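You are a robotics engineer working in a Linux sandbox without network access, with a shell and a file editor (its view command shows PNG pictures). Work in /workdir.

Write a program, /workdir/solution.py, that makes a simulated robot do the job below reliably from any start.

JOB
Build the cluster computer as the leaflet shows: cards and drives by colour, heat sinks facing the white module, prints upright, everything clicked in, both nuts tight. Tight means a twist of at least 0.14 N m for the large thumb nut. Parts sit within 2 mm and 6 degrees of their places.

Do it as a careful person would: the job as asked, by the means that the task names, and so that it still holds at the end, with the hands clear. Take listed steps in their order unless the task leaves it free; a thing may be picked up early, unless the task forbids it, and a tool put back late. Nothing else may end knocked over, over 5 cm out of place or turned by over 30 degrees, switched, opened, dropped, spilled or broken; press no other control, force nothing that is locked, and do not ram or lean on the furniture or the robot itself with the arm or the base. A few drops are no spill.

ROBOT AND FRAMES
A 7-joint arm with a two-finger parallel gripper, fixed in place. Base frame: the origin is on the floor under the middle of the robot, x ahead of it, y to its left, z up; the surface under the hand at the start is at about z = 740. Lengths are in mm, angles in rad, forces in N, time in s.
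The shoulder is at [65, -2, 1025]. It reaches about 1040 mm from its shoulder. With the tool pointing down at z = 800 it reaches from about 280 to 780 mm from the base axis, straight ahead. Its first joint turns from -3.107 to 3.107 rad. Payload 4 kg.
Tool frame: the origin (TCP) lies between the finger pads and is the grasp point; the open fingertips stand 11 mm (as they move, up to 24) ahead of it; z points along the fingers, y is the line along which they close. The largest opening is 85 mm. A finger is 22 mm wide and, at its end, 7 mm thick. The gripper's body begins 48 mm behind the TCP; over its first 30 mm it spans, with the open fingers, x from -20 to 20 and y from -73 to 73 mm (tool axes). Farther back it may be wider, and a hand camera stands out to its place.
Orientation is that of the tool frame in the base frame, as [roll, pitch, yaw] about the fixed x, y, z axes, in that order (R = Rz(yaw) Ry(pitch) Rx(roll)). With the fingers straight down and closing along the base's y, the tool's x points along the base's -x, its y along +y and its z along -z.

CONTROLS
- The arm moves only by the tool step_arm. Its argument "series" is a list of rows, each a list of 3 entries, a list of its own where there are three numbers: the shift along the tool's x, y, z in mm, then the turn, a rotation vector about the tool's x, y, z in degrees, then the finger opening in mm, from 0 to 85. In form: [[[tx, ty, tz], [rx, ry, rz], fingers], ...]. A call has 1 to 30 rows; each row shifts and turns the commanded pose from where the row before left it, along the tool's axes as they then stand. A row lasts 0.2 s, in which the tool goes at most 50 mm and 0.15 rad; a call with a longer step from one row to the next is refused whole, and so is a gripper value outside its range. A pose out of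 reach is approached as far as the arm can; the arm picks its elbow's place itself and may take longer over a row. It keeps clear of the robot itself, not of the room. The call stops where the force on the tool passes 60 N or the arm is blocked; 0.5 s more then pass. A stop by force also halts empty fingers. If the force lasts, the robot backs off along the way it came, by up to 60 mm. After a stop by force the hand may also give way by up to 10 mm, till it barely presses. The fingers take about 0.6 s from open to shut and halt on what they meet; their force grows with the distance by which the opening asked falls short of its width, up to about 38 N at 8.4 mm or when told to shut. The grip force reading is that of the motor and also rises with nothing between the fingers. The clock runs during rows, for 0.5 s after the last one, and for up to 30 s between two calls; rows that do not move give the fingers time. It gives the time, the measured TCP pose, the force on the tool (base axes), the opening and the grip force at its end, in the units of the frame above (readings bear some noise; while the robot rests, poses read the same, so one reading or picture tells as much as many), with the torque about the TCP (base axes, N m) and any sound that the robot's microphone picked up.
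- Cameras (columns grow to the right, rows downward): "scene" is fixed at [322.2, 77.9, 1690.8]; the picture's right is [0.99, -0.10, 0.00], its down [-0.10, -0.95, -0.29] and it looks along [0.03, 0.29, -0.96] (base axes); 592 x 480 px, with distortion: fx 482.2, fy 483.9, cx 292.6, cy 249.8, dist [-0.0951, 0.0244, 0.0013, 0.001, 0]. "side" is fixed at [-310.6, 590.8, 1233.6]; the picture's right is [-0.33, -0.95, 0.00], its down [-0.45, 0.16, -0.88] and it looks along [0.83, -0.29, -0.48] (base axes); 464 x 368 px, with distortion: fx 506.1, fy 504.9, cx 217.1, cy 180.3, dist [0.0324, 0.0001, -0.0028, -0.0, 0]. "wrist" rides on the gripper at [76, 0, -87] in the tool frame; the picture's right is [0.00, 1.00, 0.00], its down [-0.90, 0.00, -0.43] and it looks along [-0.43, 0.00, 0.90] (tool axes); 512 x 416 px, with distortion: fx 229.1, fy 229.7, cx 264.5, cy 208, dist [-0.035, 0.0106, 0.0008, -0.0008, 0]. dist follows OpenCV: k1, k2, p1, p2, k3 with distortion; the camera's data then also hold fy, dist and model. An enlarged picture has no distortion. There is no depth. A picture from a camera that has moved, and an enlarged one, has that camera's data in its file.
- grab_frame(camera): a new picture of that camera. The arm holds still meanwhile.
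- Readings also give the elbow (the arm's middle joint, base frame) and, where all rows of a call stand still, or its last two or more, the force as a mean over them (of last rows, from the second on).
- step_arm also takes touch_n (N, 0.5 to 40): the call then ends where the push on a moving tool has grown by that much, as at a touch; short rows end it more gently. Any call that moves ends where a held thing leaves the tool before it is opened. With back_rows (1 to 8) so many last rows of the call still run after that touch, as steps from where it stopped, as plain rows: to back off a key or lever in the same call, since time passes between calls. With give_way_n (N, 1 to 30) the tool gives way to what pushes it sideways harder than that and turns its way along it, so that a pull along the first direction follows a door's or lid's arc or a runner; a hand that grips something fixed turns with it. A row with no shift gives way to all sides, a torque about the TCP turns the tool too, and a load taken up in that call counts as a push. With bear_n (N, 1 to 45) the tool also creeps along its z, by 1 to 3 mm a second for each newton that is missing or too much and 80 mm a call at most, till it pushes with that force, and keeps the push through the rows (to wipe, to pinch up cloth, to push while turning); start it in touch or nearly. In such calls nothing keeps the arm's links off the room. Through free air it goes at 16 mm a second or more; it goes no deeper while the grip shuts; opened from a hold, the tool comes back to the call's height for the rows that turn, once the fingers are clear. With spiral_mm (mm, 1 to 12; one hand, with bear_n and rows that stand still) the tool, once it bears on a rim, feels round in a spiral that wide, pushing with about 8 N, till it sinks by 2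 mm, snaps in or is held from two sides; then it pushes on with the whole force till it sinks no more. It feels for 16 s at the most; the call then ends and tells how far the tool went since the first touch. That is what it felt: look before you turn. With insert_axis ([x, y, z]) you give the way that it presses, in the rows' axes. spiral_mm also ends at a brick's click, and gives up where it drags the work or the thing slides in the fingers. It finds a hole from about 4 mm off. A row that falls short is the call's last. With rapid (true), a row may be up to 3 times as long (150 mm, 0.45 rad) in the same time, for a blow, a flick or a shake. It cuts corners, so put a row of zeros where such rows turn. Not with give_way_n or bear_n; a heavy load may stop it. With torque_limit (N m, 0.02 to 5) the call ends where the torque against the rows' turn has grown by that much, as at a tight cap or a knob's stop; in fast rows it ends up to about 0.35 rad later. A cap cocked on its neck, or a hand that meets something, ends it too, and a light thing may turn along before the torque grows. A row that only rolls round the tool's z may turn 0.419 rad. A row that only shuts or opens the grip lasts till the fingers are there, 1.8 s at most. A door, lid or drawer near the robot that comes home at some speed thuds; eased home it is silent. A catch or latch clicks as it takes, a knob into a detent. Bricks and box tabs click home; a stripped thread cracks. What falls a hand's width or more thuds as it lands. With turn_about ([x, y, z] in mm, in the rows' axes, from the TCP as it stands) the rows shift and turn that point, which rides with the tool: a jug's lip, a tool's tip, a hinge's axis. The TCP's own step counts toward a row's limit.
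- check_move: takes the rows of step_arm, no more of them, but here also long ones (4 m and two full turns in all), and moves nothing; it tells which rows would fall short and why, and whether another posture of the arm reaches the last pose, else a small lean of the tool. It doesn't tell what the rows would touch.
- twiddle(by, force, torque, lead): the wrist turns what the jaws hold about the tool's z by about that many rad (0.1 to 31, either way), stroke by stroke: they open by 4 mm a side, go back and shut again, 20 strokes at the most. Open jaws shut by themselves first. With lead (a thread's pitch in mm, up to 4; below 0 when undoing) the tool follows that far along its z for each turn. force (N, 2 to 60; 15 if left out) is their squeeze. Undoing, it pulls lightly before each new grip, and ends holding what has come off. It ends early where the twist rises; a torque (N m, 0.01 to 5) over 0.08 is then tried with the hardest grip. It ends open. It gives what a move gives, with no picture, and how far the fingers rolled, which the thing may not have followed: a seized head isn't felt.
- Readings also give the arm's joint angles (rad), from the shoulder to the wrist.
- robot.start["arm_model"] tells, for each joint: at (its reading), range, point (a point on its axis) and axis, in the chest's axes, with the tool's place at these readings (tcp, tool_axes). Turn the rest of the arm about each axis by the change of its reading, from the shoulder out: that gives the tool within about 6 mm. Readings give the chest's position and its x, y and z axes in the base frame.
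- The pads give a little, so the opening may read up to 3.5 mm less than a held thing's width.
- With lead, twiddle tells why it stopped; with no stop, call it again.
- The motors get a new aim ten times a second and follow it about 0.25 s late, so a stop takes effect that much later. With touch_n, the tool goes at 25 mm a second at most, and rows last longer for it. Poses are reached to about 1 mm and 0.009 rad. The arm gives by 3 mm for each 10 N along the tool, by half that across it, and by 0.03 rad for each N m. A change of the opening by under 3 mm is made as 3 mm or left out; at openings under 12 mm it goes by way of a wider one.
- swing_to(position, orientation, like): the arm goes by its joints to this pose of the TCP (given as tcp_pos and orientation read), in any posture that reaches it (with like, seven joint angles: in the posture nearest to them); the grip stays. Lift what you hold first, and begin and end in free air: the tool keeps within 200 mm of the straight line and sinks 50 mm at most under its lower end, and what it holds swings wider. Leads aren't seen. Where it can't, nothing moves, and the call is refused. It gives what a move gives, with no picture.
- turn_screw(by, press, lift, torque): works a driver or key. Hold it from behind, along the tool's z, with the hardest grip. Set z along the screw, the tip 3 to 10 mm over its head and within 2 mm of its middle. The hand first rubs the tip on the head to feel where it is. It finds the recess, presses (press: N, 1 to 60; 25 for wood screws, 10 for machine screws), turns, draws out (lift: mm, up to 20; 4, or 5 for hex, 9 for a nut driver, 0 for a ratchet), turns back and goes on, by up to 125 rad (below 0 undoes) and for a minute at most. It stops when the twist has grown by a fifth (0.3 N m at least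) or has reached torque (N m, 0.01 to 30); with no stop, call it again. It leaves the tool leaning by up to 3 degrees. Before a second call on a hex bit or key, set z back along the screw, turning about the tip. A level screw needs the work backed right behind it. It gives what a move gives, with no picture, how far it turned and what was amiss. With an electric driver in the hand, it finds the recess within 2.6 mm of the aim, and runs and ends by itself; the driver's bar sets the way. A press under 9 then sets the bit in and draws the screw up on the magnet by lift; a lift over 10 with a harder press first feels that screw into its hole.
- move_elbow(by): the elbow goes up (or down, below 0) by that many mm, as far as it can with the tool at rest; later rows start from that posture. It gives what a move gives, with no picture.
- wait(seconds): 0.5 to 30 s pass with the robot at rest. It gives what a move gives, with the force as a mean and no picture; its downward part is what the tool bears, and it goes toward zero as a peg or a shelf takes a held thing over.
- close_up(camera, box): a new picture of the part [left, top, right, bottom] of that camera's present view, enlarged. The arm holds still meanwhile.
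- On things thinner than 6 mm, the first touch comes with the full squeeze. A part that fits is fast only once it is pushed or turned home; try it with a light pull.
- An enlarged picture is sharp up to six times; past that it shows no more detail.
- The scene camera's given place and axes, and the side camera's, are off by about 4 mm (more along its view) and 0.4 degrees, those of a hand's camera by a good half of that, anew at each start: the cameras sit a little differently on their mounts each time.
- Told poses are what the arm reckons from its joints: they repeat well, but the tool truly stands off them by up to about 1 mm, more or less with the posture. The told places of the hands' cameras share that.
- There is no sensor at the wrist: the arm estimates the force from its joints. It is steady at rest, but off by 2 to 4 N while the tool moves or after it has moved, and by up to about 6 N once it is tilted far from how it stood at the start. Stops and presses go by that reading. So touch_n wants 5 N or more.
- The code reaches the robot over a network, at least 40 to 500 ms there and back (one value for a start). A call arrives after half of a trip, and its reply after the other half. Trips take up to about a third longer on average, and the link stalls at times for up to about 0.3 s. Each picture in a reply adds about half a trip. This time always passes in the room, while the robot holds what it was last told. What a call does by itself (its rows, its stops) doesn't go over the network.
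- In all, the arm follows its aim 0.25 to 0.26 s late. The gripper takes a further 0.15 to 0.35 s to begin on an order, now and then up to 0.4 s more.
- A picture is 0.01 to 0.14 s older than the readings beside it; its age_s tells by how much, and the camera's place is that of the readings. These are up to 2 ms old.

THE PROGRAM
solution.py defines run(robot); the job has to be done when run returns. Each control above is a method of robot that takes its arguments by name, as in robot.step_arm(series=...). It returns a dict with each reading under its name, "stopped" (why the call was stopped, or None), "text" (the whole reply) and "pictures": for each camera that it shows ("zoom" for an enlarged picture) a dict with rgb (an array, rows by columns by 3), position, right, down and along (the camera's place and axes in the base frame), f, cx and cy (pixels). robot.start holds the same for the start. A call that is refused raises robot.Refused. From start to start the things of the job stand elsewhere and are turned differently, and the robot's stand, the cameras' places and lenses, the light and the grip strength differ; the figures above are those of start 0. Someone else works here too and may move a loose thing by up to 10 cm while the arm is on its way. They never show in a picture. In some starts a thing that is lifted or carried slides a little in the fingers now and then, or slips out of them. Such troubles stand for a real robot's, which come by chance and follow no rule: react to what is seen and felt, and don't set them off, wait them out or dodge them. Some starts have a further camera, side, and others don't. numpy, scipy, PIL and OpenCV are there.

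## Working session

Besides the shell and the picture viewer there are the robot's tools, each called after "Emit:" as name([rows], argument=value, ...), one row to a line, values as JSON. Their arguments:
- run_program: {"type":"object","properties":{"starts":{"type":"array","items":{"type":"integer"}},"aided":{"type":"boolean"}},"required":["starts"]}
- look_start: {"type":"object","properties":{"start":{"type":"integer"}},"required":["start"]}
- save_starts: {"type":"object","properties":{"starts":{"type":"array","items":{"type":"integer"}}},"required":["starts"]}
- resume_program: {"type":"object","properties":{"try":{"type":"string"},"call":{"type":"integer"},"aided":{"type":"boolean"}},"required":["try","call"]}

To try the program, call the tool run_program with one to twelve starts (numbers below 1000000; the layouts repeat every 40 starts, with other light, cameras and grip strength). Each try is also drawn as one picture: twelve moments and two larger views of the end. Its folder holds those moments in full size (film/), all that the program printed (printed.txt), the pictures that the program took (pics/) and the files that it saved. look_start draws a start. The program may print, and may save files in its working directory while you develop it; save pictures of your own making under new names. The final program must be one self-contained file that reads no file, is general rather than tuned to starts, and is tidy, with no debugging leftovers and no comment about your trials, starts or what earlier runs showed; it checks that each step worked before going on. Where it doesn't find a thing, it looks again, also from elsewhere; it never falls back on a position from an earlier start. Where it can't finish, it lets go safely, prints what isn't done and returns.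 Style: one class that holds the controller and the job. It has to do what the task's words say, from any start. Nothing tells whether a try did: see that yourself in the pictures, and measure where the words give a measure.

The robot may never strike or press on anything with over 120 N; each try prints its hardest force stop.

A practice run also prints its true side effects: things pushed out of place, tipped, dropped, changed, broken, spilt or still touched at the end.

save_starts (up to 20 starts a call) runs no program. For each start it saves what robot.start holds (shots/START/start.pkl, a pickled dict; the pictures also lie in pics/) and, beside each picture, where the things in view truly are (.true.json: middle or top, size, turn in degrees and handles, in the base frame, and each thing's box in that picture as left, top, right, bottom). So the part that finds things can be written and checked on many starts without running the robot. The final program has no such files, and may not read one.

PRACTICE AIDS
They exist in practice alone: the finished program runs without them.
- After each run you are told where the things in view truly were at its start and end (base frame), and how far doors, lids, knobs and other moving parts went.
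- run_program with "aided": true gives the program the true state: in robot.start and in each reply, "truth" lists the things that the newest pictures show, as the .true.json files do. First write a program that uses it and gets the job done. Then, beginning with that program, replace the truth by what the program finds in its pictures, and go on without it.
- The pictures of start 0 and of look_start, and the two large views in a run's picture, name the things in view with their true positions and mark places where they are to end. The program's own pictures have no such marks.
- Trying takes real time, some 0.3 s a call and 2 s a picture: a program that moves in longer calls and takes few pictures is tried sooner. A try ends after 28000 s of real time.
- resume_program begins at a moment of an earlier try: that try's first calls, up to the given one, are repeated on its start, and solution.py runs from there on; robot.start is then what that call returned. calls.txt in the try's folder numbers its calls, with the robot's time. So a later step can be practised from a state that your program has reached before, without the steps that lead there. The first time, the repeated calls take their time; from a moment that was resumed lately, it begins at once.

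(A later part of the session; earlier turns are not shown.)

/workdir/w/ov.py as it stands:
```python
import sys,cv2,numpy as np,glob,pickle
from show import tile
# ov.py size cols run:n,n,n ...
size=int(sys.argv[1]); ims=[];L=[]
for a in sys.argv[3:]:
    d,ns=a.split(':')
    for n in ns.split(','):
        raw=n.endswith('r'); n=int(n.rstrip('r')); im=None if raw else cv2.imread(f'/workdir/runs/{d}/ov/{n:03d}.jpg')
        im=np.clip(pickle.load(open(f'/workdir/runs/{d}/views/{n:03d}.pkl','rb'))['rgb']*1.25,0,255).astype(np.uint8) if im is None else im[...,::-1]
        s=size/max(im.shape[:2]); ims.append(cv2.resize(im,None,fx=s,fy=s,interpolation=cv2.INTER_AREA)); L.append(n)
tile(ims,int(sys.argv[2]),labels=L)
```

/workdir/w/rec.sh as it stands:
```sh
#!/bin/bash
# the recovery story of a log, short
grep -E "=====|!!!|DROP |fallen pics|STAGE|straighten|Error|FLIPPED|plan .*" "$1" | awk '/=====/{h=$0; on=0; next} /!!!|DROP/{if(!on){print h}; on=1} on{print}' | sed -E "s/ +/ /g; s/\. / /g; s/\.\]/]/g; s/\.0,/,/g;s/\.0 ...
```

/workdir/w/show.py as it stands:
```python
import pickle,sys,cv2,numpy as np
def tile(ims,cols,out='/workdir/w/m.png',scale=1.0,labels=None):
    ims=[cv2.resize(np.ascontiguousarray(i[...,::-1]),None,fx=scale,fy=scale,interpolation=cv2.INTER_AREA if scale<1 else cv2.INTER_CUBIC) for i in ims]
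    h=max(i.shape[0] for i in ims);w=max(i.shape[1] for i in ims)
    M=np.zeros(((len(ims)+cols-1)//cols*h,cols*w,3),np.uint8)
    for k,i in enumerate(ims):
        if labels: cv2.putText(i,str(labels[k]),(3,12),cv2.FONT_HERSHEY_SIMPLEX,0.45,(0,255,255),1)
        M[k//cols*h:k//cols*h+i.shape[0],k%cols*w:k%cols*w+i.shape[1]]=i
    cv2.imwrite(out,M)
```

```bash
cd /workdir && awk '/===== 12 plate/{on=1} on{print}' runs/030_start429/log.txt | sed -E 's/ +/ /g' | cut -c1-230 | head -150
```

```text
===== 12 plate
 plan 58 [ 0. 0. 14.22] cost 0.00 gap 68.0 [ -0.43 284.32 765.44 0. -0. -0.95] 1.6s along [ 0. -0. -1.] 
 #320 move [ 319.6 -118.5 820.4 -79.2 0.3] miss [-0.96 0.82 0.11 -0.07 0.08 0.2 ] F [-1.0, -1.2, -0.7] gap 67.5 t=503.9 
 confirm pic321 step [ 0.41 0.21 1.32 -0.02 0.09 -0.13] sup 0.77 match 1.00 n 304 at [ 320.2 -118.8 752.5 -79.3 0.3]
 #322 move [ 320.1 -118.9 796.8 -79.3 0.3] miss [-0.31 -0.77 0.54 -0.05 -0.23 0.08] F [0.3, -0.8, -0.2] gap 67.5 t=504.9 
 #323 move [ 320.2 -118.9 766.8 -79.4 0.4] miss [ 0.07 0.04 -0.47 0.11 -0. -0. ] {'touch_n': 8.0} F [-0.2, -0.1, 1.0] gap 67.5 t=506.6 
 confirm pic324 step [ 0.05 -0.24 -0.32 -0.01 0.05 -0.01] sup 0.78 match 1.00 n 284 at [ 320. -118.9 752.2 -79.3 0.3]
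 #325 move [ 320.1 -118.9 767.2 -79.5 0.5] miss [-0.1 0.12 -0.27 -0.04 0.05 0.06] F [0.0, -0.3, 0.8] gap 58.0 t=508.5 
 #326 move [ 319.9 -118.9 794.4 -79.5 0.4] miss [ 0.58 -0.2 -0.3 0.06 -0. -0.11] F [0.0, -0.1, -1.7] gap 58.0 t=509.7 
 #327 move [476.6 22.3 879.3 -87.6 0.2] miss [ 0.14 -0.07 0.8 -0.21 -0.17 -0.16] F [-1.0, 0.6, -2.8] gap 58.0 t=512.7 
 feel pic328 sup 0.70 wide 0.71 n 252 in hand [-0.14 0.07 -1. 0.09 -0.11 0.06] 
 fit[sight] pic328 step [-0.33 -0.14 -0.01 0. 0.01 0.1 ] sup 0.75 n 65 at [476.4 22.6 740.1 -87.6 0. ]
 sight miss [ 0.4 0.28 40.41 -0.27 0.33 0.08]
 #329 move [476.4 22.7 863.6 -87.6 0.1] miss [-0.64 0.07 -0.14 0.23 0.23 -0.12] F [0.5, 1.2, -1.1] gap 58.0 t=514.7 
 #330 move [476.3 22.8 856.6 -87.5 0.3] miss [ 0.43 -0.15 0.46 -0. 0. 0.11] {'touch_n': 8.0} F [0.7, 0.5, -0.1] gap 58.0 t=515.6 
 feel pic331 sup 0.75 wide 0.76 n 269 in hand [-0.1 0.07 -0.81 0.1 -0.17 0.07] 
 fit[sight] pic331 step [-0.4 -0.69 -0.02 -0.01 0.01 0.05] sup 0.75 n 67 at [475.8 22.8 740. -87.6 0. ]
 sight miss [ 0.15 0.4 17.83 0.23 -0.24 0.03]
 #332 says stopped in row 4: touch
 #332 move [476.1 22.8 829.2 -87.6 0.3] miss [ 0.7 -0.46 -20.19 -0.05 -0.29 -0.1 ] {'touch_n': 8.0} F [0.4, 0.6, -0.4] gap 58.0 t=517.5 STOP
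 feel pic333 sup 0.55 wide 0.70 n 229 in hand [-1.23 0.14 -0.27 0.47 5.06 -0.03] SLID
 fit[sight] pic333 step [ 0.55 0.17 -0.07 0. 0.02 0.05] sup 0.64 n 97 at [476.3 22.1 740. -87.5 0. ]
 sight miss [-0.29 0.36 11.66 -0.15 5.28 -0.02]
 #334 says the tool went since the first touch: [-1.0, -1.0, -0.1] | stopped in row 5: it sank and bears again, or is held from two sides; the commanded pose is now the measured one
 #334 move [476.6 22.3 849.5 -87.5 0.4] miss [ 0.98 0.89 2.29 0.28 0.23 -0.2 ] {'bear_n': 10, 'spiral_mm': 3.0} F [-0.6, 3.1, -0.7] gap 58.0 t=524.6 STOP
 feel pic335 sup 0.64 wide 0.63 n 179 in hand [-1.18 0.26 -0.16 0.49 5.25 -0.09] 
 fit[sight] pic335 step [ 0.83 -0.06 -0.12 0.01 0.06 0.16] sup 0.63 n 141 at [476.2 21.6 739.9 -87.4 0.1]
 sight miss [ 0.21 -0.15 9.55 0.17 5.2 0.07]
!!! #335 plate: it would not go into its seat
== saved c335 at call 335 t=524.6 real 1332 cpu 126 joints [0.33, 0.527, 0.398, 1.92, -0.293, 0.74, -1.288]
 #336 move [475.5 21.1 872.2 -87.3 0.7] miss [ 0.65 0.47 -0.09 -0.06 0.13 -0.06] F [-2.2, 1.6, -2.7] gap 58.0 t=526.1 
 #337 move [475.9 23.2 880.3 -87.4 5.3] miss [-0.47 -0.45 -0.05 0.01 0.08 0.03] F [-1.1, 1.1, -2.3] gap 58.0 t=527.0 
 feel pic338 sup 0.71 wide 0.72 n 239 in hand [-1.34 0.21 0.05 0.47 5.54 -0.09] 
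 fit[sight] pic338 step [-0.64 0.11 -0. 0. 0. 0.18] sup 0.75 n 59 at [476.3 22.7 740.1 -87.3 0. ]
 sight miss [ 0.09 0.19 42.43 0.06 0.14 -0.17]
 #339 move [476. 24. 862.5 -87.2 5.6] miss [ 0.31 -0.2 0.07 0.01 -0.15 0.16] F [-0.8, 0.6, -1.0] gap 58.0 t=528.4 
 #340 move [476. 23.9 855.5 -87.4 5.4] miss [ 0.13 0.2 0.35 -0. -0. 0. ] {'touch_n': 8.0} F [-0.1, 0.9, 0.2] gap 58.0 t=529.2 
 feel pic341 sup 0.75 wide 0.75 n 251 in hand [-1.32 0.26 0.16 0.5 5.53 -0.06] 
 fit[sight] pic341 step [ 0.12 0.05 -0. -0. -0. -0.03] sup 0.73 n 69 at [476.3 22.2 740.1 -87.4 0. ]
 sight miss [-0.33 0.18 17.71 0. 0.18 -0.03]
 #342 says stopped in row 4: touch
 #342 move [476.2 23.8 828.1 -87.4 5.4] miss [ 2.09 0.16 -20.89 0. -0.14 -0.08] {'touch_n': 8.0} F [0.4, 0.5, -0.1] gap 58.0 t=531.1 STOP
 feel pic343 sup 0.77 wide 0.77 n 252 in hand [-1.69 0.27 0.24 0.53 7.35 -0.03] 
 fit[sight] pic343 step [ 0.22 -0.01 -0.04 -0.02 -0.01 -0.05] sup 0.68 n 83 at [476.3 22. 740. -87.4 0. ]
 sight miss [-0.43 -0.2 12. 0.03 2.24 0.13]
 #344 says the tool went since the first touch: [-1.8, -0.2, -1.5] | stopped in row 5: it sank and bears again, or is held from two sides; the commanded pose is now the measured one
 #344 move [475.8 23.6 849.4 -87.3 5.2] miss [ 0.03 1.44 2.78 0.47 -0.94 -0.11] {'bear_n': 10, 'spiral_mm': 3.0} F [1.3, 0.7, -0.3] gap 58.0 t=541.5 STOP
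 feel pic345 sup 0.59 wide 0.61 n 185 in hand [-1.1 0.37 0.55 0.46 8.26 0.22] 
 fit[sight] pic345 step [ 0.31 -0.25 -0.1 0.02 0.03 -0.02] sup 0.65 n 153 at [476.1 21.9 740. -87.4 0. ]
 sight miss [-1.32 -1.1 9.59 0.48 4.01 0.57]
!!! #345 plate: it would not go into its seat
== saved c345 at call 345 t=541.5 real 1400 cpu 127 joints [0.421, 0.531, 0.442, 1.93, -0.22, 0.717, -1.393]
 #346 move [474. 23.2 871.6 -87.2 4.3] miss [-0.3 0.3 0.14 -0.09 -0.04 -0.09] F [0.6, 1.4, -0.2] gap 58.0 t=542.9 
 #347 move [475.8 23.1 880.6 -87.7 8.3] miss [-0.28 -0. -0.63 0.12 -0.07 0.03] F [1.2, 1.5, -2.6] gap 58.0 t=543.8 
 feel pic348 sup 0.66 wide 0.70 n 223 in hand [-2.32 0.14 -1.63 0.47 8.59 -0.03] 
 fit[sight] pic348 step [-0.29 0.26 -0.01 0. -0. 0.06] sup 0.76 n 62 at [476.4 22.3 740.1 -87.4 0. ]
 sight miss [ 0.91 -0.12 42.01 0.19 0.44 -0.28]
 #349 move [476.2 24.6 864.2 -87.4 8.6] miss [-0.1 0.45 0.92 0.2 0.12 0.33] F [0.6, 0.8, -1.2] gap 58.0 t=545.1 
 #350 move [476.1 24.7 857.2 -87.7 8.7] miss [ 0.32 -0.42 -0.73 -0.5 -0. -0.11] {'touch_n': 8.0} F [-0.5, -0.5, -0.3] gap 58.0 t=545.9 
 feel pic351 sup 0.75 wide 0.77 n 252 in hand [-2.12 0.22 0.63 0.51 9.45 -0.02] 
 fit[sight] pic351 step [-0.06 -0.26 -0.01 -0.01 -0. -0. ] sup 0.76 n 68 at [476. 22.2 740.1 -87.4 0. ]
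 sight miss [-0.31 0.51 20.93 -0.27 0.78 -0.18]
 #352 says stopped in row 5: touch
 #352 move [476.3 24.5 830.9 -87.6 8.7] miss [ 2.23 -0.42 -16.47 -0.04 0.04 0.04] {'touch_n': 8.0} F [-0.1, -0.1, -1.0] gap 58.0 t=547.9 STOP
 feel pic353 sup 0.52 wide 0.71 n 229 in hand [-2.85 0.33 1.14 0.67 12.51 0.03] SLID
 fit[sight] pic353 step [ 0.06 0.03 -0.1 -0.02 -0. -0.02] sup 0.69 n 104 at [476.2 22.1 740. -87.4 0. ]
 sight miss [-0.57 0.64 11.52 -0.44 3.84 -0.17]
 #354 says the tool went since the first touch: [-0.6, -1.1, -10.6] | stopped in row 5: it sank and bears again, or is held from two sides; the commanded pose is now the measured one
 #354 move [476.5 24.7 848. -87.6 8.7] miss [-0.48 0.26 11.84 0.52 2.04 -0.7 ] {'bear_n': 10, 'spiral_mm': 3.0} F [0.0, 0.8, 1.8] gap 58.0 t=563.4 STOP
 feel pic355 sup 0.71 wide 0.71 n 143 in hand [-2.77 0.34 1.84 0.57 11.24 -0.15] 
 fit[sight] pic355 step [ 1.17 1.03 -0.52 0.02 0.06 0.43] sup 0.68 n 291 at [477.3 21.1 739.5 -87. 0.1]
 sight miss [ 0.31 -0.4 1.05 0.02 0.45 0.04]
 #356 move [476.4 23.3 836.3 -86.8 10.7] miss [-0.11 -0.26 0.01 0.01 0.1 -0.04] F [0.3, 1.0, 0.9] gap 64.1 t=565.3 
 #357 move [476.2 23.4 881.3 -86.8 10.8] miss [ 0.08 -0.16 0.01 0.11 -0.11 0. ] F [-1.1, 0.3, 0.5] gap 64.1 t=566.5 
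 fit[height_in_seat] pic358 step [-0.26 0.07 0.3 0.07 -0.59 -0.39] sup 0.72 n 174 at [476.9 21. 824.2 -87.3 0.1]
 height in seat 0.8 clicked False
== saved 13 at call 358 t=566.5 real 1497 cpu 129 joints [0.579, 0.501, 0.55, 1.876, -0.091, 0.826, -1.539]
===== 13 nut
 plan 20 [ 0. 0. 26.53] cost 0.00 gap 30.0 [ -0.12 584.35 766.64 -0. -0. -1.45] 0.9s along [ 0. -0. -1.] 
 #359 move [640.1 -70.9 821.6 -90. 0. ] miss [ 0.34 0. 0.48 -0.32 -0.01 0.13] F [-0.6, -1.1, -0.2] gap 30.0 t=569.8 
 confirm pic360 step [-0.43 -0.01 -0.04 -0. 0. 0. ] sup 0.82 match 0.98 n 69 at [640.1 -70.5 740.1 -90. 0. ]
 #361 move [640. -70.5 796.6 -90. 0. ] miss [ 0.17 -0.61 0.21 -0.09 0.1 0.01] F [-0.8, 2.5, 0.6] gap 30.0 t=570.9 
 #362 move [640. -70.5 766.6 -90. 0.1] miss [ 0.17 -0.71 -0.09 0.13 -0. 0.06] {'touch_n': 8.0} F [-1.9, 0.4, 1.2] gap 30.0 t=572.7 
 confirm pic363 step [ 0.47 -0.01 -0.1 -0. 0. -0. ] sup 0.82 match 0.99 n 69 at [640. -70.9 740. -90. 0. ]
 #364 move [640.8 -70.5 766.7 -90.1 0. ] miss [ 0.03 0. 0.03 0.05 0.07 -0. ] F [-1.7, 0.4, 1.3] gap 19.6 t=574.2 
 #365 move [640.8 -70.5 781.7 -90.1 0.1] miss [-0.1 0.6 -0.8 0. -0. -0.06] F [-0.8, -0.2, -0.9] gap 19.6 t=575.2 
 #366 says stopped in row 5: the held thing left the tool; the commanded pose is now the measured one
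 #366 move [472.1 111.9 885.1 -57.2 0. ] miss [177.74 -42.78 0.03 0.36 0.34 24.62] F [-0.6, 1.1, -0.3] gap 0.0 t=577.1 STOP
!!! #366 nut: it slipped out of the fingers
== saved c366 at call 366 t=577.1 real 1521 cpu 131 joints [0.194, 0.709, 0.389, 1.403, -0.281, 1.075, -1.185]
 #367 move [604.4 -14.3 885.2 -81.8 0.5] miss [-0.13 0.18 0.1 -0. 0. -0. ] F [-0.5, 1.1, -0.5] gap 26.0 t=578.3 
 #368 move [603.8 -14.3 930.1 -81.8 0.5] miss [ 0.81 -0.33 -0.69 0.06 0. 0. ] F [-0.8, 0.3, -1.5] gap 26.0 t=579.5 
 #369 move [599.3 -46.8 962.7 -98.9 0. ] miss [-0.46 -0.13 0.75 -0.21 0.11 0.1 ] F [-0.5, 1.4, -1.0] gap 26.0 t=581.1 
 #372 move [637.2 -15.2 962.7 -1.5 0. ] miss [-0.44 -0.47 -0.45 0.26 0.11 -0.19] F [0.8, 1.4, -1.3] gap 26.0 t=584.9 
 #375 move [601. 18.3 962.8 95.9 0. ] miss [-0.23 -0.37 -0.95 -0.26 -0.29 0.38] F [-1.2, -0.3, -1.4] gap 26.0 t=588.8 
 fallen pics 370-377 11s 0.64 (0.64/0.64) [672. 51. 746.] up [ 0.14 -0.18 0.97] | 0.37 (0.39/0.80) [ 546. -207. 779.] up [ 1. -0.01 0.06] | 0.37 (0.37/0.83) [ 614. -255. 764.] up [0.32 0.21 0.92] TRUE []
 #378 move [ 662.3 24.8 888.3 -109.8 0. ] miss [ 0.01 -0.1 0.75 -0.21 -0.23 -0.45] F [-1.1, -0.8, -2.9] gap 26.0 t=606.2 
 #380 move [699.5 53.3 888.3 4.8 0. ] miss [-0.08 -0.19 -0.45 -0.09 -0.23 -0.1 ] F [-1.0, 0.0, 0.4] gap 26.0 t=610.4 
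 #382 move [658.1 75.3 888.3 119.4 0. ] miss [ 0.31 -0.31 -0.85 0.32 0. 0.18] F [-0.4, 0.0, 0.6] gap 26.0 t=614.5 
 fallen pics 379-383 8s 0.58 (0.54/0.71) [672. 51. 745.] up [ 0. -0. 1.] | 0.57 (0.53/0.70) [672. 51. 745.] up [-0. -0. 1.] | 0.56 (0.56/0.79) [672. 50. 749.] up [0.48 0.04 0.88] TRUE []
 #385 move [ 525.7 -226.1 921.9 -137.7 0. ] miss [ 0.13 -0.65 1.05 0.21 -0.17 -0.3 ] F [-1.1, -0.3, -1.9] gap 26.0 t=630.4 
 #387 move [ 571.9 -218.3 921.9 -23.1 0. ] miss [ 0.77 0.39 1.15 0.02 -0.4 0.28] F [-0.1, 1.5, -2.9] gap 26.0 t=634.5 
 #389 move [ 545.6 -179.6 921.9 91.5 0. ] miss [ 0.09 0.07 -1.05 0.03 -0.11 -0.01] F [-0.2, 2.3, -0.4] gap 26.0 t=638.6 
 fallen pics 386-390 8s 0.11 (0.39/0.23) [ 535. -212. 773.] up [1. 0.01 0.01] | 0.08 (0.25/0.26) [ 526. -232. 794.] up [ 0.95 -0.01 0.32] | 0.07 (0.24/0.18) [ 529. -230. 791.] up [ 0.54 -0.12 0.83] TRUE []
 #392 move [ 592.7 -273.1 906.5 -139.3 0. ] miss [-0.11 -0.45 1.33 -0.02 -0.23 -0.03] F [-1.1, -0.9, 1.2] gap 26.0 t=653.8 
 #394 move [ 639.1 -266.7 906.5 -24.7 0. ] miss [ 0.06 -0.08 0.43 -0.21 -0.17 -0.15] F [-1.2, -0.3, -2.1] gap 26.0 t=657.9 
 #396 move [ 613.9 -227.2 906.5 89.9 0. ] miss [ 0.68 -0.21 -0.57 -0.21 -0. 0.08] F [0.5, -0.4, 1.3] gap 26.0 t=662.0 
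 fallen pics 393-397 6s 0.26 (0.26/0.77) [ 573. -273. 754.] up [0.34 0.04 0.94] | 0.24 (0.27/0.78) [ 573. -273. 753.] up [0.82 0. 0.57] | 0.24 (0.24/0.93) [ 652. -274. 750.] up [ 0.74 -0. 0.68] TRUE []
 #398 move [ 690.6 -212.7 984.5 -131.1 0. ] miss [ 0.55 -0.73 -0.47 -0.09 0.11 0.04] F [-1.5, -1.2, -0.2] gap 26.0 t=674.8 
 #400 move [ 723.5 -196.1 986.4 -16.5 5. ] miss [ 0.13 -0.02 0.32 -0.23 -0.42 0.32] F [-1.2, -1.6, -0.3] gap 26.0 t=678.9 
 #402 move [ 704.9 -164.2 984.5 98.1 0. ] miss [ 0.31 -0.83 -0.27 -0.21 0. -0.19] F [0.7, -0.2, -0.8] gap 26.0 t=683.0 
 fallen pics 399-403 8s 0.10 (0.21/0.27) [ 731. -197. 885.] up [0.41 0.02 0.91] | 0.09 (0.26/0.30) [ 728. -201. 876.] up [ 0.94 -0.07 0.33] | 0.07 (0.20/0.29) [ 725. -199. 878.] up [ 0.96 -0.02 0.28] TRUE []
 plan 20 [ 0. 0. 26.53] cost 0.00 gap 30.0 [ 0.08 614.35 764.9 -0. 0. 1.97] 0.7s along [ 0. -0. -1.] 
 #404 move [672.2 50.8 819.9 117.4 0. ] miss [ 0.24 0.51 -0.75 0.25 0. -0.28] F [1.1, 0.3, 1.1] gap 30.0 t=694.9 
 confirm pic405 step [-1.96 0.84 -0.02 0. 0. 0. ] sup 0.54 match 0.91 n 46 at [672.4 48.7 738.3 117.4 0. ]
 #406 move [672.4 48.7 764.9 117.6 0.2] miss [-0.42 -0.34 0.92 0.1 0.1 0.02] {'touch_n': 8.0} F [1.1, -2.3, -0.1] gap 30.0 t=697.8 
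 confirm pic407 step [-1.42 -0.23 0.04 0. -0. 0. ] sup 0.56 match 0.93 n 47 at [673.2 47.6 738.4 117.4 0. ]
 #408 move [672.2 48.3 764.2 117.7 0.2] miss [ 0.07 0.2 -0.25 -0.03 -0.03 -0.03] F [0.8, -2.3, 2.0] gap 20.7 t=699.9 
 #409 move [672.4 48.5 779.4 117.7 0.2] miss [-0.12 -0.85 0.2 0.11 0. 0.11] F [-0.3, -1.5, -1.0] gap 20.7 t=700.9 
 #410 move [471.7 112.5 884.2 122.8 0. ] miss [ 0.44 0.21 1.33 -0.32 0.26 0.13] F [-0.5, -0.1, -2.1] gap 20.7 t=703.8 
 feel pic411 sup 0.57 wide 0.62 n 48 in hand [ 1.34 -0.09 0.85 0.01 0.02 0.01] 
 fit[sight] pic411 step [-1.27 -0.21 0.1 -0.01 -0.04 -0. ] sup 0.63 n 231 at [477.6 20.7 740.1 -87.2 0. ]
 sight miss [ 1.66 -0.35 29.91 -0.41 -0.22 -0.1 ]
 #412 move [472.4 111.6 874.1 122.8 0.1] miss [ 0.2 1.26 -0.89 -0.08 -0.23 0.13] F [-0.9, 0.1, -1.9] gap 20.7 t=705.7 
 #413 move [472.3 111.7 867.1 122.7 0.2] miss [-0.18 -0.67 0.7 0.13 0.06 0. ] {'touch_n': 8.0} F [-0.7, -0.6, -1.5] gap 20.7 t=706.6 
 feel pic414 sup 0.57 wide 0.64 n 48 in hand [1.16 0.09 0.63 0. 0.01 0. ] 
 fit[sight] pic414 step [-0.78 -0.14 0.05 -0.01 -0.03 0.03] sup 0.67 n 143 at [477.7 20.7 740.1 -87.2 0. ]
 sight miss [ 0.02 0.65 13.39 -0.09 0.18 -0.14]
 #415 move [472.7 111.6 867.3 122.7 0.2] miss [ 0. -0.51 0.37 0. 0.02 0.02] {'touch_n': 8.0} F [-0.8, -0.7, -1.5] gap 20.7 t=707.7 
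 feel pic416 sup 0.57 wide 0.63 n 48 in hand [1.22 0.05 0.69 0.01 0.02 0. ] 
 fit[sight] pic416 step [-0.38 0.16 0.04 -0.01 -0.03 0.02] sup 0.68 n 144 at [477.5 20.6 740. -87.2 0. ]
 sight miss [-0.18 0.17 13.9 -0.16 0.21 -0.14]
 #417 says stopped in row 3: touch
 #417 move [472.3 111.2 844.1 122.7 0.2] miss [ -0.02 0.45 -17.71 0.07 0.04 0.02] {'touch_n': 8.0} F [-1.7, -0.6, -0.3] gap 20.7 t=709.5 STOP
 feel pic418 sup 0.59 wide 0.62 n 49 in hand [1.27 0.09 0.66 0. 0.01 0. ] 
 fit[sight] pic418 step [-0.31 0.1 0.04 -0.01 -0.03 0. ] sup 0.70 n 138 at [477.6 20.5 740.1 -87.2 0. ]
 sight miss [-0.11 -0.16 8.95 -0.15 0.19 -0.14]
 #419 says the tool went since the first touch: [2.5, 9.4, -6.2] | stopped in row 5: it sank and bears again, or is held from two sides; the commanded pose is now the measured one
 #419 move [472.6 111.5 862.2 122.7 0.2] miss [ 6.56 7.07 6.28 0.13 -0.14 1.22] {'bear_n': 10, 'spiral_mm': 3.0} F [-1.1, 0.6, 1.7] gap 20.7 t=724.6 STOP
 feel pic420 sup 0.60 wide 0.62 n 51 in hand [ 0.95 0.17 0.36 0. -0.03 0. ] 
 fit[sight] pic420 step [-0.25 -0.01 0.01 -0. -0.01 0.03] sup 0.69 n 94 at [477.7 20.4 740.1 -87.1 0. ]
 sight miss [ 6.88 -7.19 2.26 -0.05 0.27 -1.32]
 #421 move [475.1 121. 855.8 121.5 0.3] miss [-0.13 -0.14 -0.14 0.02 0.06 0.06] F [-0.7, -0.1, 0.6] gap 26.3 t=726.0 
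 #422 move [475. 120.8 900.9 121.5 0.2] miss [-0.14 0.06 0.1 -0.06 0. -0. ] F [0.3, -0.6, -2.3] gap 26.3 t=727.3 
 fit[height_in_seat] pic423 step [-0.21 -0.23 0.62 0.07 -0.17 0.01] sup 0.24 n 20 at [475.8 119.9 830.3 121.5 0.1]
!!! #423 nut: it did not stay in its seat
== saved c423 at call 423 t=727.3 real 1842 cpu 175 joints [0.237, 0.456, -0.063, 1.778, 0.04, 0.908, 1.803]
 #424 move [475.2 120.5 901.1 121.5 0.3] miss [ 0.25 -0.05 0.55 0.09 0.05 0.02] F [0.3, -0.8, -2.6] gap 26.3 t=728.2 
 #425 move [475. 120.7 945.5 121.5 0.2] miss [ 0.07 -0.28 -0.8 -0.06 0. -0. ] F [-0.3, 0.2, -3.2] gap 26.3 t=729.4 
 #426 move [472.5 111.6 966.8 120.1 0. ] miss [-0.52 0.55 0.04 0.02 -0.23 -0.13] F [-0.2, -0.8, -1.6] gap 26.3 t=730.2 
```

```bash
cd /workdir/w && python ov.py 450 4 030_start429:331,333,335,343,405,407,414,418,420,423,438,440 && echo ok
```

```text
ok
```

View /workdir/w/m.png

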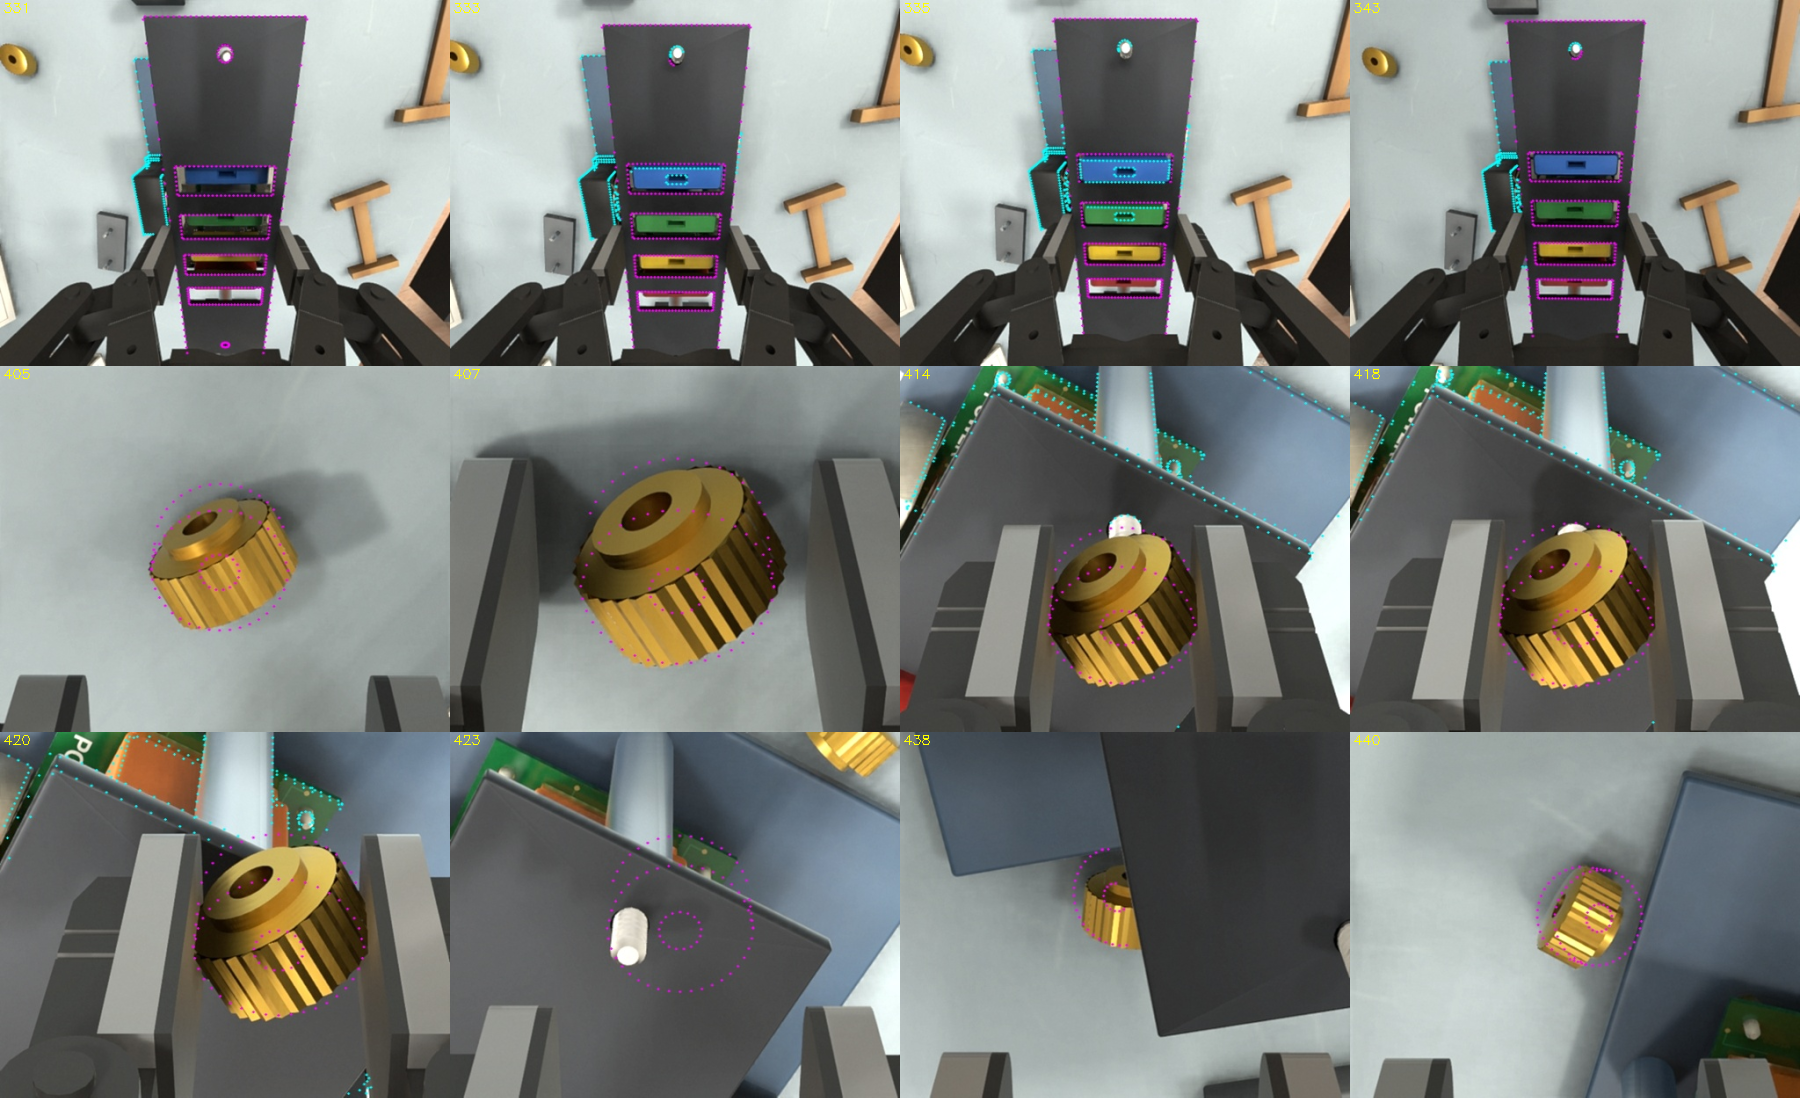

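```bash
cd /workdir && for r in runs/029_start* runs/030_start4*; do echo "$r: $(grep '!!!' $r/log.txt | sed -E 's/!!! #[0-9]+ //' | cut -c1-50 | uniq -c | tr -s ' ' | tr '\n' ';')"; done; for s in 1026 1030; do echo "--- $s"; w/rec.sh runs/030_start$s/log.txt 200; done
```

```text
runs/029_start400:  6 pillar: it has slid too far in the fingers; 1 Stopping: the pillar could not be built in.; 1 Not built in: pillar, pillar, plate, nut, nut, blu;
runs/029_start402:  6 pillar: it has slid too far in the fingers; 1 Stopping: the pillar could not be built in.; 1 Not built in: pillar, pillar, plate, nut, nut, blu;
runs/029_start405:  1 white module: it is not where it was seen; 6 pillar: it has slid too far in the fingers; 1 Stopping: the pillar could not be built in.; 1 Not built in: pillar, pillar, plate, nut, nut, blu;
runs/029_start406:  1 white module: it would not go into its seat; 3 fan: it is not where it was seen; 1 fan: the arm was held up on its way; 1 fan: it is not where it was seen; 6 fan: the hand has no room to take it; 1 Stopping: the fan could not be built in.; 1 Not built in: fan, blue card, green card, yellow c;
runs/029_start407:  1 white module: it would not go into its seat; 1 fan: it slipped out of the fingers; 1 fan: it is nowhere to be seen; 1 fan: it is not where it was seen; 1 fan: it is nowhere to be seen; 2 fan: it is not where it was seen; 1 fan: the arm was held up on its way; 1 fan: it is nowhere to be seen; 1 Stopping: the fan could not be built in.; 1 Not built in: fan, blue card, green card, yellow c;
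runs/029_start408:  6 pillar: it has slid too far in the fingers; 1 Stopping: the pillar could not be built in.; 1 Not built in: pillar, pillar, plate, nut, nut, blu;
runs/029_start410:  6 pillar: it has slid too far in the fingers; 1 Stopping: the pillar could not be built in.; 1 Not built in: pillar, pillar, plate, nut, nut, blu;
runs/029_start412:  6 pillar: it has slid too far in the fingers; 1 Stopping: the pillar could not be built in.; 1 Not built in: pillar, pillar, plate, nut, nut, blu;
runs/029_start413:  2 fan: it is not where it was seen; 1 fan: the hand has no room to take it; 6 pillar: it has slid too far in the fingers; 1 Stopping: the pillar could not be built in.; 1 Not built in: pillar, pillar, plate, nut, nut, blu;
runs/029_start415:  1 orange module: it would not go into its seat; 6 pillar: it has slid too far in the fingers; 1 Stopping: the pillar could not be built in.; 1 Not built in: pillar, pillar, plate, nut, nut, blu;
runs/029_start416:  6 pillar: it has slid too far in the fingers; 1 Stopping: the pillar could not be built in.; 1 Not built in: pillar, pillar, plate, nut, nut, blu;
runs/029_start417:  1 orange module: it would not go into its seat; 6 pillar: it has slid too far in the fingers; 1 Stopping: the pillar could not be built in.; 1 Not built in: pillar, pillar, plate, nut, nut, blu;
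runs/030_start422:  1 fan: it slipped out of the fingers; 1 The cluster computer is built.;
runs/030_start424:  1 nut: it is not where it was seen; 1 The cluster computer is built.;
runs/030_start425:  1 orange module: it is not where it was seen; 1 The cluster computer is built.;
runs/030_start426:  1 The cluster computer is built.;
runs/030_start427:  1 The cluster computer is built.;
runs/030_start429:  1 backplane: it slipped out of the fingers; 2 plate: it would not go into its seat; 1 nut: it slipped out of the fingers; 1 nut: it did not stay in its seat; 6 nut: the hand has no room to take it; 1 Stopping: the nut could not be built in.; 1 Not built in: nut, nut, blue drive, green drive, y;
--- 1026
===== 10 pillar
DROP pillar row 3
!!! #37 pillar: DROPPED
  41-48 0.77 (0.77/1.00) [336 531 750] up [0.95 0.3 0.1 ] TRUE [([335, 531, 749], 85, -5
  50-54 0.61 (0.61/0.97) [336 532 747] up [1 0.01 0.1 ] TRUE [([335, 531, 749], 85, -5
  57-61 0.60 (0.59/0.81) [463 319 746] up [1 0 0] TRUE [([335, 531, 749], 85, -5
  63-67 0.69 (0.69/0.97) [336 532 746] up [1 0.02 0.09] TRUE [([335, 531, 749], 85, -5
 plan 12 [21.2 -0 37 ] cost 0.50 [ 1.08 570.19 767.47 0.02 -0.09 0.4 ] along [-1 0 -0] STAGE [552 341 745] up [ 1 -0 0] lean 0
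  99-103 0.75 (0.75/1.00) [553 341 746] up [ 1 0 -0] TRUE [([553, 340, 746], 90, -145
 plan 12 [20.96 -0 66.1 ] cost 2.00 [ 0.9 625.86 767.07 -0.5 0.15 1.27] along [-0.87 0 -0.5 ] 
===== 11 pillar
!!! #125 pillar: it is not where it was seen
 plan 12 [ 0 0 78.2] cost 0.00 [ 1.1 652.46 826.53 0 -0 1 ] along [ 0 -0 -1] 
DROP pillar row 4
!!! #141 pillar: DROPPED
  145-152 0.78 (0.72/0.99) [446 426 746] up [1 0 0] TRUE [([444, 423, 746], 90, -123
  154-158 0.56 (0.52/0.97) [445 426 746] up [ 1 0 -0] TRUE [([444, 423, 746], 90, -123
  160-164 0.49 (0.49/1.00) [274 637 791] up [ 0.94 -0 0.35] TRUE [([248, 471, 786], 180, -144
  167-171 0.52 (0.50/0.81) [464 319 746] up [1 0 0] TRUE [([444, 423, 746], 90, -123
  173-177 0.45 (0.45/0.87) [216 588 784] up [0.71 0.01 0.71] TRUE [([248, 471, 786], 180, -144
 plan 12 [20.96 -0 66.1 ] cost 2.00 [ 1.16 574.84 766.88 -0.52 0.09 1.41] along [-0.87 0 -0.5 ] 
===== 12 plate
DROP plate row 2
!!! #221 plate: DROPPED
  225-232 0.77 (0.77/1.00) [285 288 749] up [0 0.27 0.96] TRUE [([286, 288, 749], 14, -52)]
  234-238 0.78 (0.78/1.00) [285 288 749] up [0 0.27 0.96] TRUE [([286, 288, 749], 14, -52)]
!!! #256 plate: the hand has no room to take it
  260-267 0.77 (0.77/1.00) [285 288 749] up [-0 -0.26 0.96] TRUE [([286, 288, 749], 14, -52)]
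  269-273 0.79 (0.79/1.00) [285 288 748] up [-0 -0.27 0.96] TRUE [([286, 288, 749], 14, -52)]
!!! #273 plate: the hand has no room to take it
  279-286 0.77 (0.77/1.00) [285 288 749] up [0 0.26 0.97] TRUE [([286, 288, 749], 14, -52)]
  288-292 0.78 (0.78/1.00) [285 288 748] up [0 0.27 0.96] TRUE [([286, 288, 749], 14, -52)]
!!! #292 plate: the hand has no room to take it
  296-303 0.78 (0.78/1.00) [285 288 749] up [-0 -0.27 0.96] TRUE [([286, 288, 749], 14, -52)]
  305-309 0.78 (0.78/1.00) [285 288 748] up [-0 -0.28 0.96] TRUE [([286, 288, 749], 14, -52)]
!!! #309 plate: the hand has no room to take it
  315-322 0.77 (0.77/1.00) [285 288 749] up [-0 -0.26 0.97] TRUE [([286, 288, 749], 14, -52)]
  324-328 0.78 (0.78/1.00) [285 288 748] up [-0 -0.27 0.96] TRUE [([286, 288, 749], 14, -52)]
!!! #328 plate: the hand has no room to take it
  332-339 0.77 (0.77/1.00) [285 288 749] up [-0 -0.26 0.97] TRUE [([286, 288, 749], 14, -52)]
  341-345 0.78 (0.78/1.00) [285 288 748] up [-0 0.28 0.96] TRUE [([286, 288, 749], 14, -52)]
!!! #345 plate: the hand has no room to take it
!!! #347 GAVE UP the plate could not be built in
===== 13 nut
DROP nut row 5
!!! #358 nut: DROPPED
  364-371 0.57 (0.57/0.67) [261 479 754] up [0.52 0.14 0.84] TRUE []
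  373-377 0.61 (0.61/0.64) [261 481 754] up [ 0.57 -0.07 0.82] TRUE []
  379-383 0.27 (0.27/0.73) [132 576 822] up [-0.13 -0.08 0.99] TRUE []
  386-390 0.29 (0.29/0.77) [123 570 823] up [ 0.26 -0 0.97] TRUE []
!!! #408 nut: the hand has no room to take it
  412-419 0.62 (0.62/0.96) [ 37 640 766] up [ 0.56 -0.03 0.83] TRUE []
  421-425 0.47 (0.47/0.97) [ 16 645 744] up [ 0.03 -0.05 1 ] TRUE []
  428-432 0.60 (0.60/0.76) [259 480 758] up [ 0.56 -0.01 0.83] TRUE []
  434-438 0.29 (0.29/0.67) [122 557 824] up [0.35 0.04 0.93] TRUE []
!!! #438 nut: the hand has no room to take it
  443-450 0.61 (0.61/0.97) [ 27 642 756] up [ 0.49 -0.01 0.87] TRUE []
  452-456 0.47 (0.47/0.95) [ 17 645 744] up [0.15 0.09 0.98] TRUE []
  459-463 0.63 (0.63/0.68) [260 480 756] up [0.52 0.01 0.85] TRUE []
  465-469 0.30 (0.36/0.51) [127 558 822] up [ 0.5 -0.03 0.86] TRUE []
!!! #469 nut: the hand has no room to take it
  474-481 0.62 (0.62/0.72) [259 480 757] up [ 0.7 -0.05 0.71] TRUE []
  483-487 0.61 (0.61/0.78) [259 480 758] up [ 0.52 -0 0.86] TRUE []
  489-493 0.48 (0.48/0.97) [ 17 645 744] up [0.11 0 0.99] TRUE []
  496-500 0.29 (0.29/0.74) [118 563 823] up [0.07 0.11 0.99] TRUE []
!!! #500 nut: the hand has no room to take it
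  505-512 0.61 (0.61/0.69) [264 484 762] up [ 0.34 -0.29 0.9 ] TRUE []
  514-518 0.60 (0.60/0.77) [259 481 758] up [ 0.56 -0 0.83] TRUE []
  520-524 0.46 (0.43/0.97) [ 17 645 745] up [0 0 1] TRUE []
  527-531 0.29 (0.29/0.76) [118 562 823] up [0.14 0.1 0.98] TRUE []
!!! #531 nut: the hand has no room to take it
  536-543 0.61 (0.61/0.70) [263 484 762] up [ 0.39 -0.26 0.88] TRUE []
  545-549 0.61 (0.61/0.78) [259 480 758] up [0.59 0.01 0.81] TRUE []
  551-555 0.47 (0.44/0.98) [ 16 645 745] up [0 0 1] TRUE []
  558-562 0.27 (0.27/0.77) [119 564 827] up [ 0.22 -0.04 0.97] TRUE []
!!! #562 nut: the hand has no room to take it
!!! #564 GAVE UP the nut could not be built in
===== 14 nut
!!! #583 nut: it stands too high
!!! #587 nut: it stands too high
!!! #591 nut: it stands too high
!!! #595 nut: it stands too high
!!! #599 nut: it stands too high
!!! #603 nut: it stands too high
!!! #605 GAVE UP the nut could not be built in
--- 1030
===== 0 backplane
DROP backplane row 5
!!! #43 backplane: DROPPED
  47-54 0.05 (0.21/0.14) [376 119 758] up [0 0.01 1 ] TRUE [([376, 119, 746], 180, -83)]
  56-72 TRUE [([376, 119, 746], 180, -83)]
!!! #72 backplane: it is nowhere to be seen
  100-107 0.04 (0.19/0.14) [383 120 762] up [-0.02 -0.2 0.98] TRUE [([376, 119, 746], 180, -83)]
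  109-125 TRUE [([376, 119, 746], 180, -83)]
!!! #125 backplane: it is nowhere to be seen
  131-138 0.05 (0.22/0.14) [376 119 758] up [ 0.01 -0 1 ] TRUE [([376, 119, 746], 180, -83)]
  140-156 TRUE [([376, 119, 746], 180, -83)]
!!! #156 backplane: it is nowhere to be seen
!!! #158 GAVE UP the backplane could not be built in
===== 4 guide
DROP guide row 2
!!! #188 guide: DROPPED
  192-199 0.77 (0.71/0.99) [605 244 746] up [ 0 -1 -0] TRUE [([605, 244, 746], 90, 59
  201-205 0.64 (0.59/0.99) [605 244 746] up [-0 -1 -0] TRUE [([605, 244, 746], 90, 59
 plan 41 [ -9.62 -16.66 20.5 ] cost 0.50 [ 0.22 470.23 762.78 0.37 -0.37 0.79] along [ 0.5 0.87 -0 ] STAGE [ 620 -153 794] up [-1 0 0] lean 60
  238-242 0.73 (0.68/0.99) [ 620 -153 794] up [ 1 -0 -0] TRUE [([620, -152, 794], 90, 133
 plan 41 [50.24 0 20.5 ] cost 0.00 [ -0.27 581.09 844.37 0 0 -0.79] along [-1 -0 0] STAGE [ 620 -153 794] up [1 0 0] lean 0
  256-260 0.73 (0.67/0.99) [ 620 -153 794] up [-1 -0 0] TRUE [([620, -152, 794], 90, -91
 plan 12 [-52.2 0 24 ] cost 0.00 [ -0.26 583.27 846.35 -0 -0 0.02] along [ 1 -0 -0] STAGE [652 -17 794] up [-1 -0 -0] lean 0
  274-278 0.75 (0.69/0.96) [652 -17 794] up [-1 0 -0] TRUE [([652, -17, 794], 90, -168
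 plan 12 [-12.1 -0 44.96] cost 1.00 [ -0.49 661.91 806.21 0.94 0.47 2.04] along [ 0.5 0 -0.87] 
!!! #293 guide: it would not go into its seat
!!! #303 guide: it would not go into its seat
  315-319 0.75 (0.69/0.97) [652 -18 794] up [-1 0 -0] TRUE [([653, -17, 794], 90, -152
 plan 12 [-12.1 0 44.96] cost 1.00 [ -0.49 661 806.21 0.94 0.46 -1.11] along [ 0.5 -0 -0.87] 
!!! #337 guide: it would not go into its seat
!!! #347 guide: it would not go into its seat
!!! #359 guide: it would not go into its seat
  368-372 0.72 (0.66/0.97) [653 -26 794] up [-1 0 0] TRUE [([653, -25, 794], 90, 159
 plan 12 [ 5.9 0 44.96] cost 1.45 [ -0.5 663.32 788.23 0.94 0.47 -1.11] along [ 0.5 -0 -0.87] 
!!! #388 guide: it would not go into its seat
!!! #389 GAVE UP the guide could not be built in
===== 11 pillar
DROP pillar row 3
!!! #460 pillar: DROPPED
  464-471 0.80 (0.74/1.00) [582 77 777] up [0 0 1] TRUE [([582, 77, 777], 0, -146
  473-477 0.75 (0.70/1.00) [582 77 777] up [-0 -0 1] TRUE [([582, 77, 777], 0, -146
 plan 12 [ 0 0 78.2] cost 0.00 [ 0.15 526.94 818.31 0 -0 1.95] along [ 0 -0 -1] 
```

```bash
cd /workdir/w && python ov.py 450 4 030_start1026:234,236,238,373,375,377 030_start1030:47r,50r,53r,291,293,303 && echo ok; awk '/===== 4 guide/{on=1} on{print}' ../runs/030_start1030/log.txt | sed -E 's/ +/ /g' | cut -c1-200 | sed -n '/#279/,/#304/p'
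```

```text
ok
 #279 move [651. -41.9 861.2 88.9 60. ] miss [ 0.36 0.18 0.88 -0.04 0.29 -0.06] F [1.4, 0.9, -0.1] gap 22.0 t=729.1 
 confirm pic280 step [ 0.11 0.02 -0.39 0.43 0. -0.11] sup 0.73 match 0.97 n 106 at [652.2 3.4 794. 112.5 90. ]
 #281 move [650.8 -41.5 806.1 88.9 60.3] miss [ 0.13 -0.17 -0.72 -0.02 -0.15 0.01] {'touch_n': 8.0} F [-0.4, 1.4, 1.0] gap 22.0 t=732.3 
 confirm pic282 step [ 0.11 0.25 -0.44 -0.1 0.01 -0.07] sup 0.72 match 0.86 n 105 at [652.4 3.9 793.9 144.5 89.9]
 #283 move [650.7 -41.5 806.5 88.9 60.2] miss [ 0.15 -0.12 -0.44 -0.14 -0.08 0.15] F [-0.5, 0.2, 1.6] gap 11.9 t=733.8 
 #284 move [650.5 -41.9 821.8 88.6 60.1] miss [-0.46 0.5 0.4 -0.11 -0. 0. ] F [0.8, 1.1, -1.8] gap 11.9 t=734.9 
 #285 move [423.9 80.2 905.5 89.6 29.9] miss [-0.89 0.09 -0.99 0.12 -0.03 -0.34] F [0.9, -0.7, 0.0] gap 11.9 t=739.3 
 feel pic286 sup 0.67 wide 0.67 n 87 in hand [ 0.33 0.05 -0.64 0.01 0.02 -0.41] 
 fit[sight] pic286 step [ 0.62 0.31 -0.45 -0.01 0.09 0.12] sup 0.75 n 376 at [460.2 66.8 739.6 -90.3 0.1]
 sight miss [ -0.67 -0.26 112.33 -0.04 0.11 -0.19]
 #287 move [424.3 79.6 881.8 90.2 29.9] miss [-0.2 -0.25 0.59 -0.07 -0.13 0.37] F [2.2, -1.1, 0.8] gap 11.9 t=740.8 
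 #288 move [424.2 79.7 810.4 89.8 30. ] miss [ 0.53 -0.22 -0.14 0. -0. -0. ] {'touch_n': 8.0} F [2.3, 0.5, 0.8] gap 11.9 t=744.3 
 feel pic289 sup 0.69 wide 0.70 n 89 in hand [ 0.14 0.09 -0.75 -0.04 0.15 -0.35] 
 fit[sight] pic289 step [ 0.19 -0.19 -0.12 0. 0.06 -0.05] sup 0.72 n 127 at [459.8 66.9 740. -90.4 0.1]
 sight miss [-0.57 -0. 15.47 0.13 -0.15 -0.14]
 #290 says stopped in row 3: touch
 #290 move [423.9 80.3 785.4 89.8 29.9] miss [-11.84 0.41 -20.4 -0.02 -0.09 0.03] {'touch_n': 8.0} F [2.6, -0.4, 1.6] gap 11.9 t=746.1 STOP
 feel pic291 sup 0.70 wide 0.69 n 91 in hand [-0.01 0.09 -0.81 -0.05 0.3 -0.34] 
 fit[sight] pic291 step [ 0.38 -0.14 -0.04 0.01 0.05 -0.04] sup 0.72 n 126 at [459.8 66.6 740.1 -90.4 0. ]
 sight miss [-0.83 0.19 14.1 0.1 -0.28 -0.14]
 #292 says the tool went since the first touch: [0.0, -2.9, 0.0]
 #292 move [424.1 80.3 809.2 89.8 29.9] miss [-2.45 0.16 1.53 0.3 0.02 1.11] {'bear_n': 10, 'spiral_mm': 3.0} F [3.8, -0.2, 6.7] gap 11.9 t=763.8 
 feel pic293 sup 0.69 wide 0.70 n 90 in hand [ 0.26 0.09 -0.6 -0.03 -0.04 -0.36] 
 fit[sight] pic293 step [ 0.29 0.08 -0.05 0.01 0.05 -0.02] sup 0.72 n 124 at [459.9 66.5 740.1 -90.4 0.1]
 sight miss [ 1.96 0.13 14.31 0.41 0.09 -1.25]
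!!! #293 guide: it would not go into its seat
== saved c293 at call 293 t=763.8 real 1896 cpu 537 joints [0.326, 0.742, -0.351, 1.887, 0.761, 1.056, 0.36]
 #294 move [424.1 77.3 832.1 88.5 29.9] miss [ 1.69 -1.54 3.11 -0.17 -0.01 -1.38] F [1.0, -0.8, -1.7] gap 11.9 t=765.3 
 #295 move [424.1 79.5 905.4 90. 30. ] miss [ 0.25 0.27 -0.42 -0. -0.04 0.37] F [1.2, -1.9, 0.0] gap 11.9 t=766.8 
 feel pic296 sup 0.67 wide 0.68 n 88 in hand [ 0.38 0.06 -0.61 0.06 -0.1 -0.38] 
 fit[sight] pic296 step [ 0.06 0.1 -0.41 -0. 0.08 0.12] sup 0.73 n 366 at [460. 66.7 739.7 -90.3 0.1]
 sight miss [ -0.53 0.11 111.19 0.29 -0.01 -0.37]
 #297 move [424.1 79.5 880.6 90.2 30. ] miss [-0.54 0.12 0.18 -0.29 -0.12 0.04] F [0.8, -1.2, -0.3] gap 11.9 t=768.9 
 #298 move [423.9 79.6 810.4 90.1 30.1] miss [-0.05 -0.14 0. -0.05 0. -0.1 ] {'touch_n': 8.0} F [2.0, -1.2, -0.2] gap 11.9 t=772.4 
 feel pic299 sup 0.71 wide 0.71 n 92 in hand [ 0.25 0.09 -0.66 -0.03 -0.04 -0.33] 
 fit[sight] pic299 step [ 0.2 0.04 -0.08 0.01 0.05 -0.04] sup 0.73 n 127 at [460. 66.4 740. -90.4 0.1]
 sight miss [-0.22 -0.05 15.65 0.2 -0.04 0.25]
 #300 says stopped in row 2: touch
 #300 move [423.9 79.5 785.5 90.1 30. ] miss [-11.55 -0.02 -20.86 -0.01 -0. 0.02] {'touch_n': 8.0} F [0.8, -1.7, 0.9] gap 11.9 t=774.0 STOP
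 feel pic301 sup 0.70 wide 0.69 n 90 in hand [ 0.11 0.11 -0.8 -0. 0.14 -0.36] 
 fit[sight] pic301 step [ 0.23 0.13 -0.01 0.01 0.05 -0.01] sup 0.72 n 124 at [460.1 66.3 740.1 -90.4 0. ]
 sight miss [-0.6 0.11 14.28 0.23 -0.18 0.2 ]
 #302 says the tool went since the first touch: [-0.3, -2.8, 0.0]
 #302 move [424.1 79.8 809.3 90.1 30. ] miss [-2.3 -0.41 1.58 0.27 0.03 0.89] {'bear_n': 10, 'spiral_mm': 3.0} F [2.8, -1.3, 7.4] gap 11.9 t=791.8 
 feel pic303 sup 0.69 wide 0.69 n 90 in hand [ 0.22 0.09 -0.73 0.01 -0.01 -0.35] 
 fit[sight] pic303 step [ 0.09 0.14 -0.1 0. 0.06 -0.02] sup 0.72 n 125 at [460.2 66.3 740. -90.4 0.1]
 sight miss [ 2.33 -0.23 14.16 0.41 -0.03 -0.73]
!!! #303 guide: it would not go into its seat
== saved c303 at call 303 t=791.8 real 1965 cpu 538 joints [0.342, 0.737, -0.328, 1.892, 0.754, 1.044, 0.374]
 #304 move [423.8 76.8 832. 89.1 30. ] miss [ 1.19 -1.59 2.53 0.08 -0.04 -1.17] F [1.1, 0.5, -0.7] gap 11.9 t=793.4 
```

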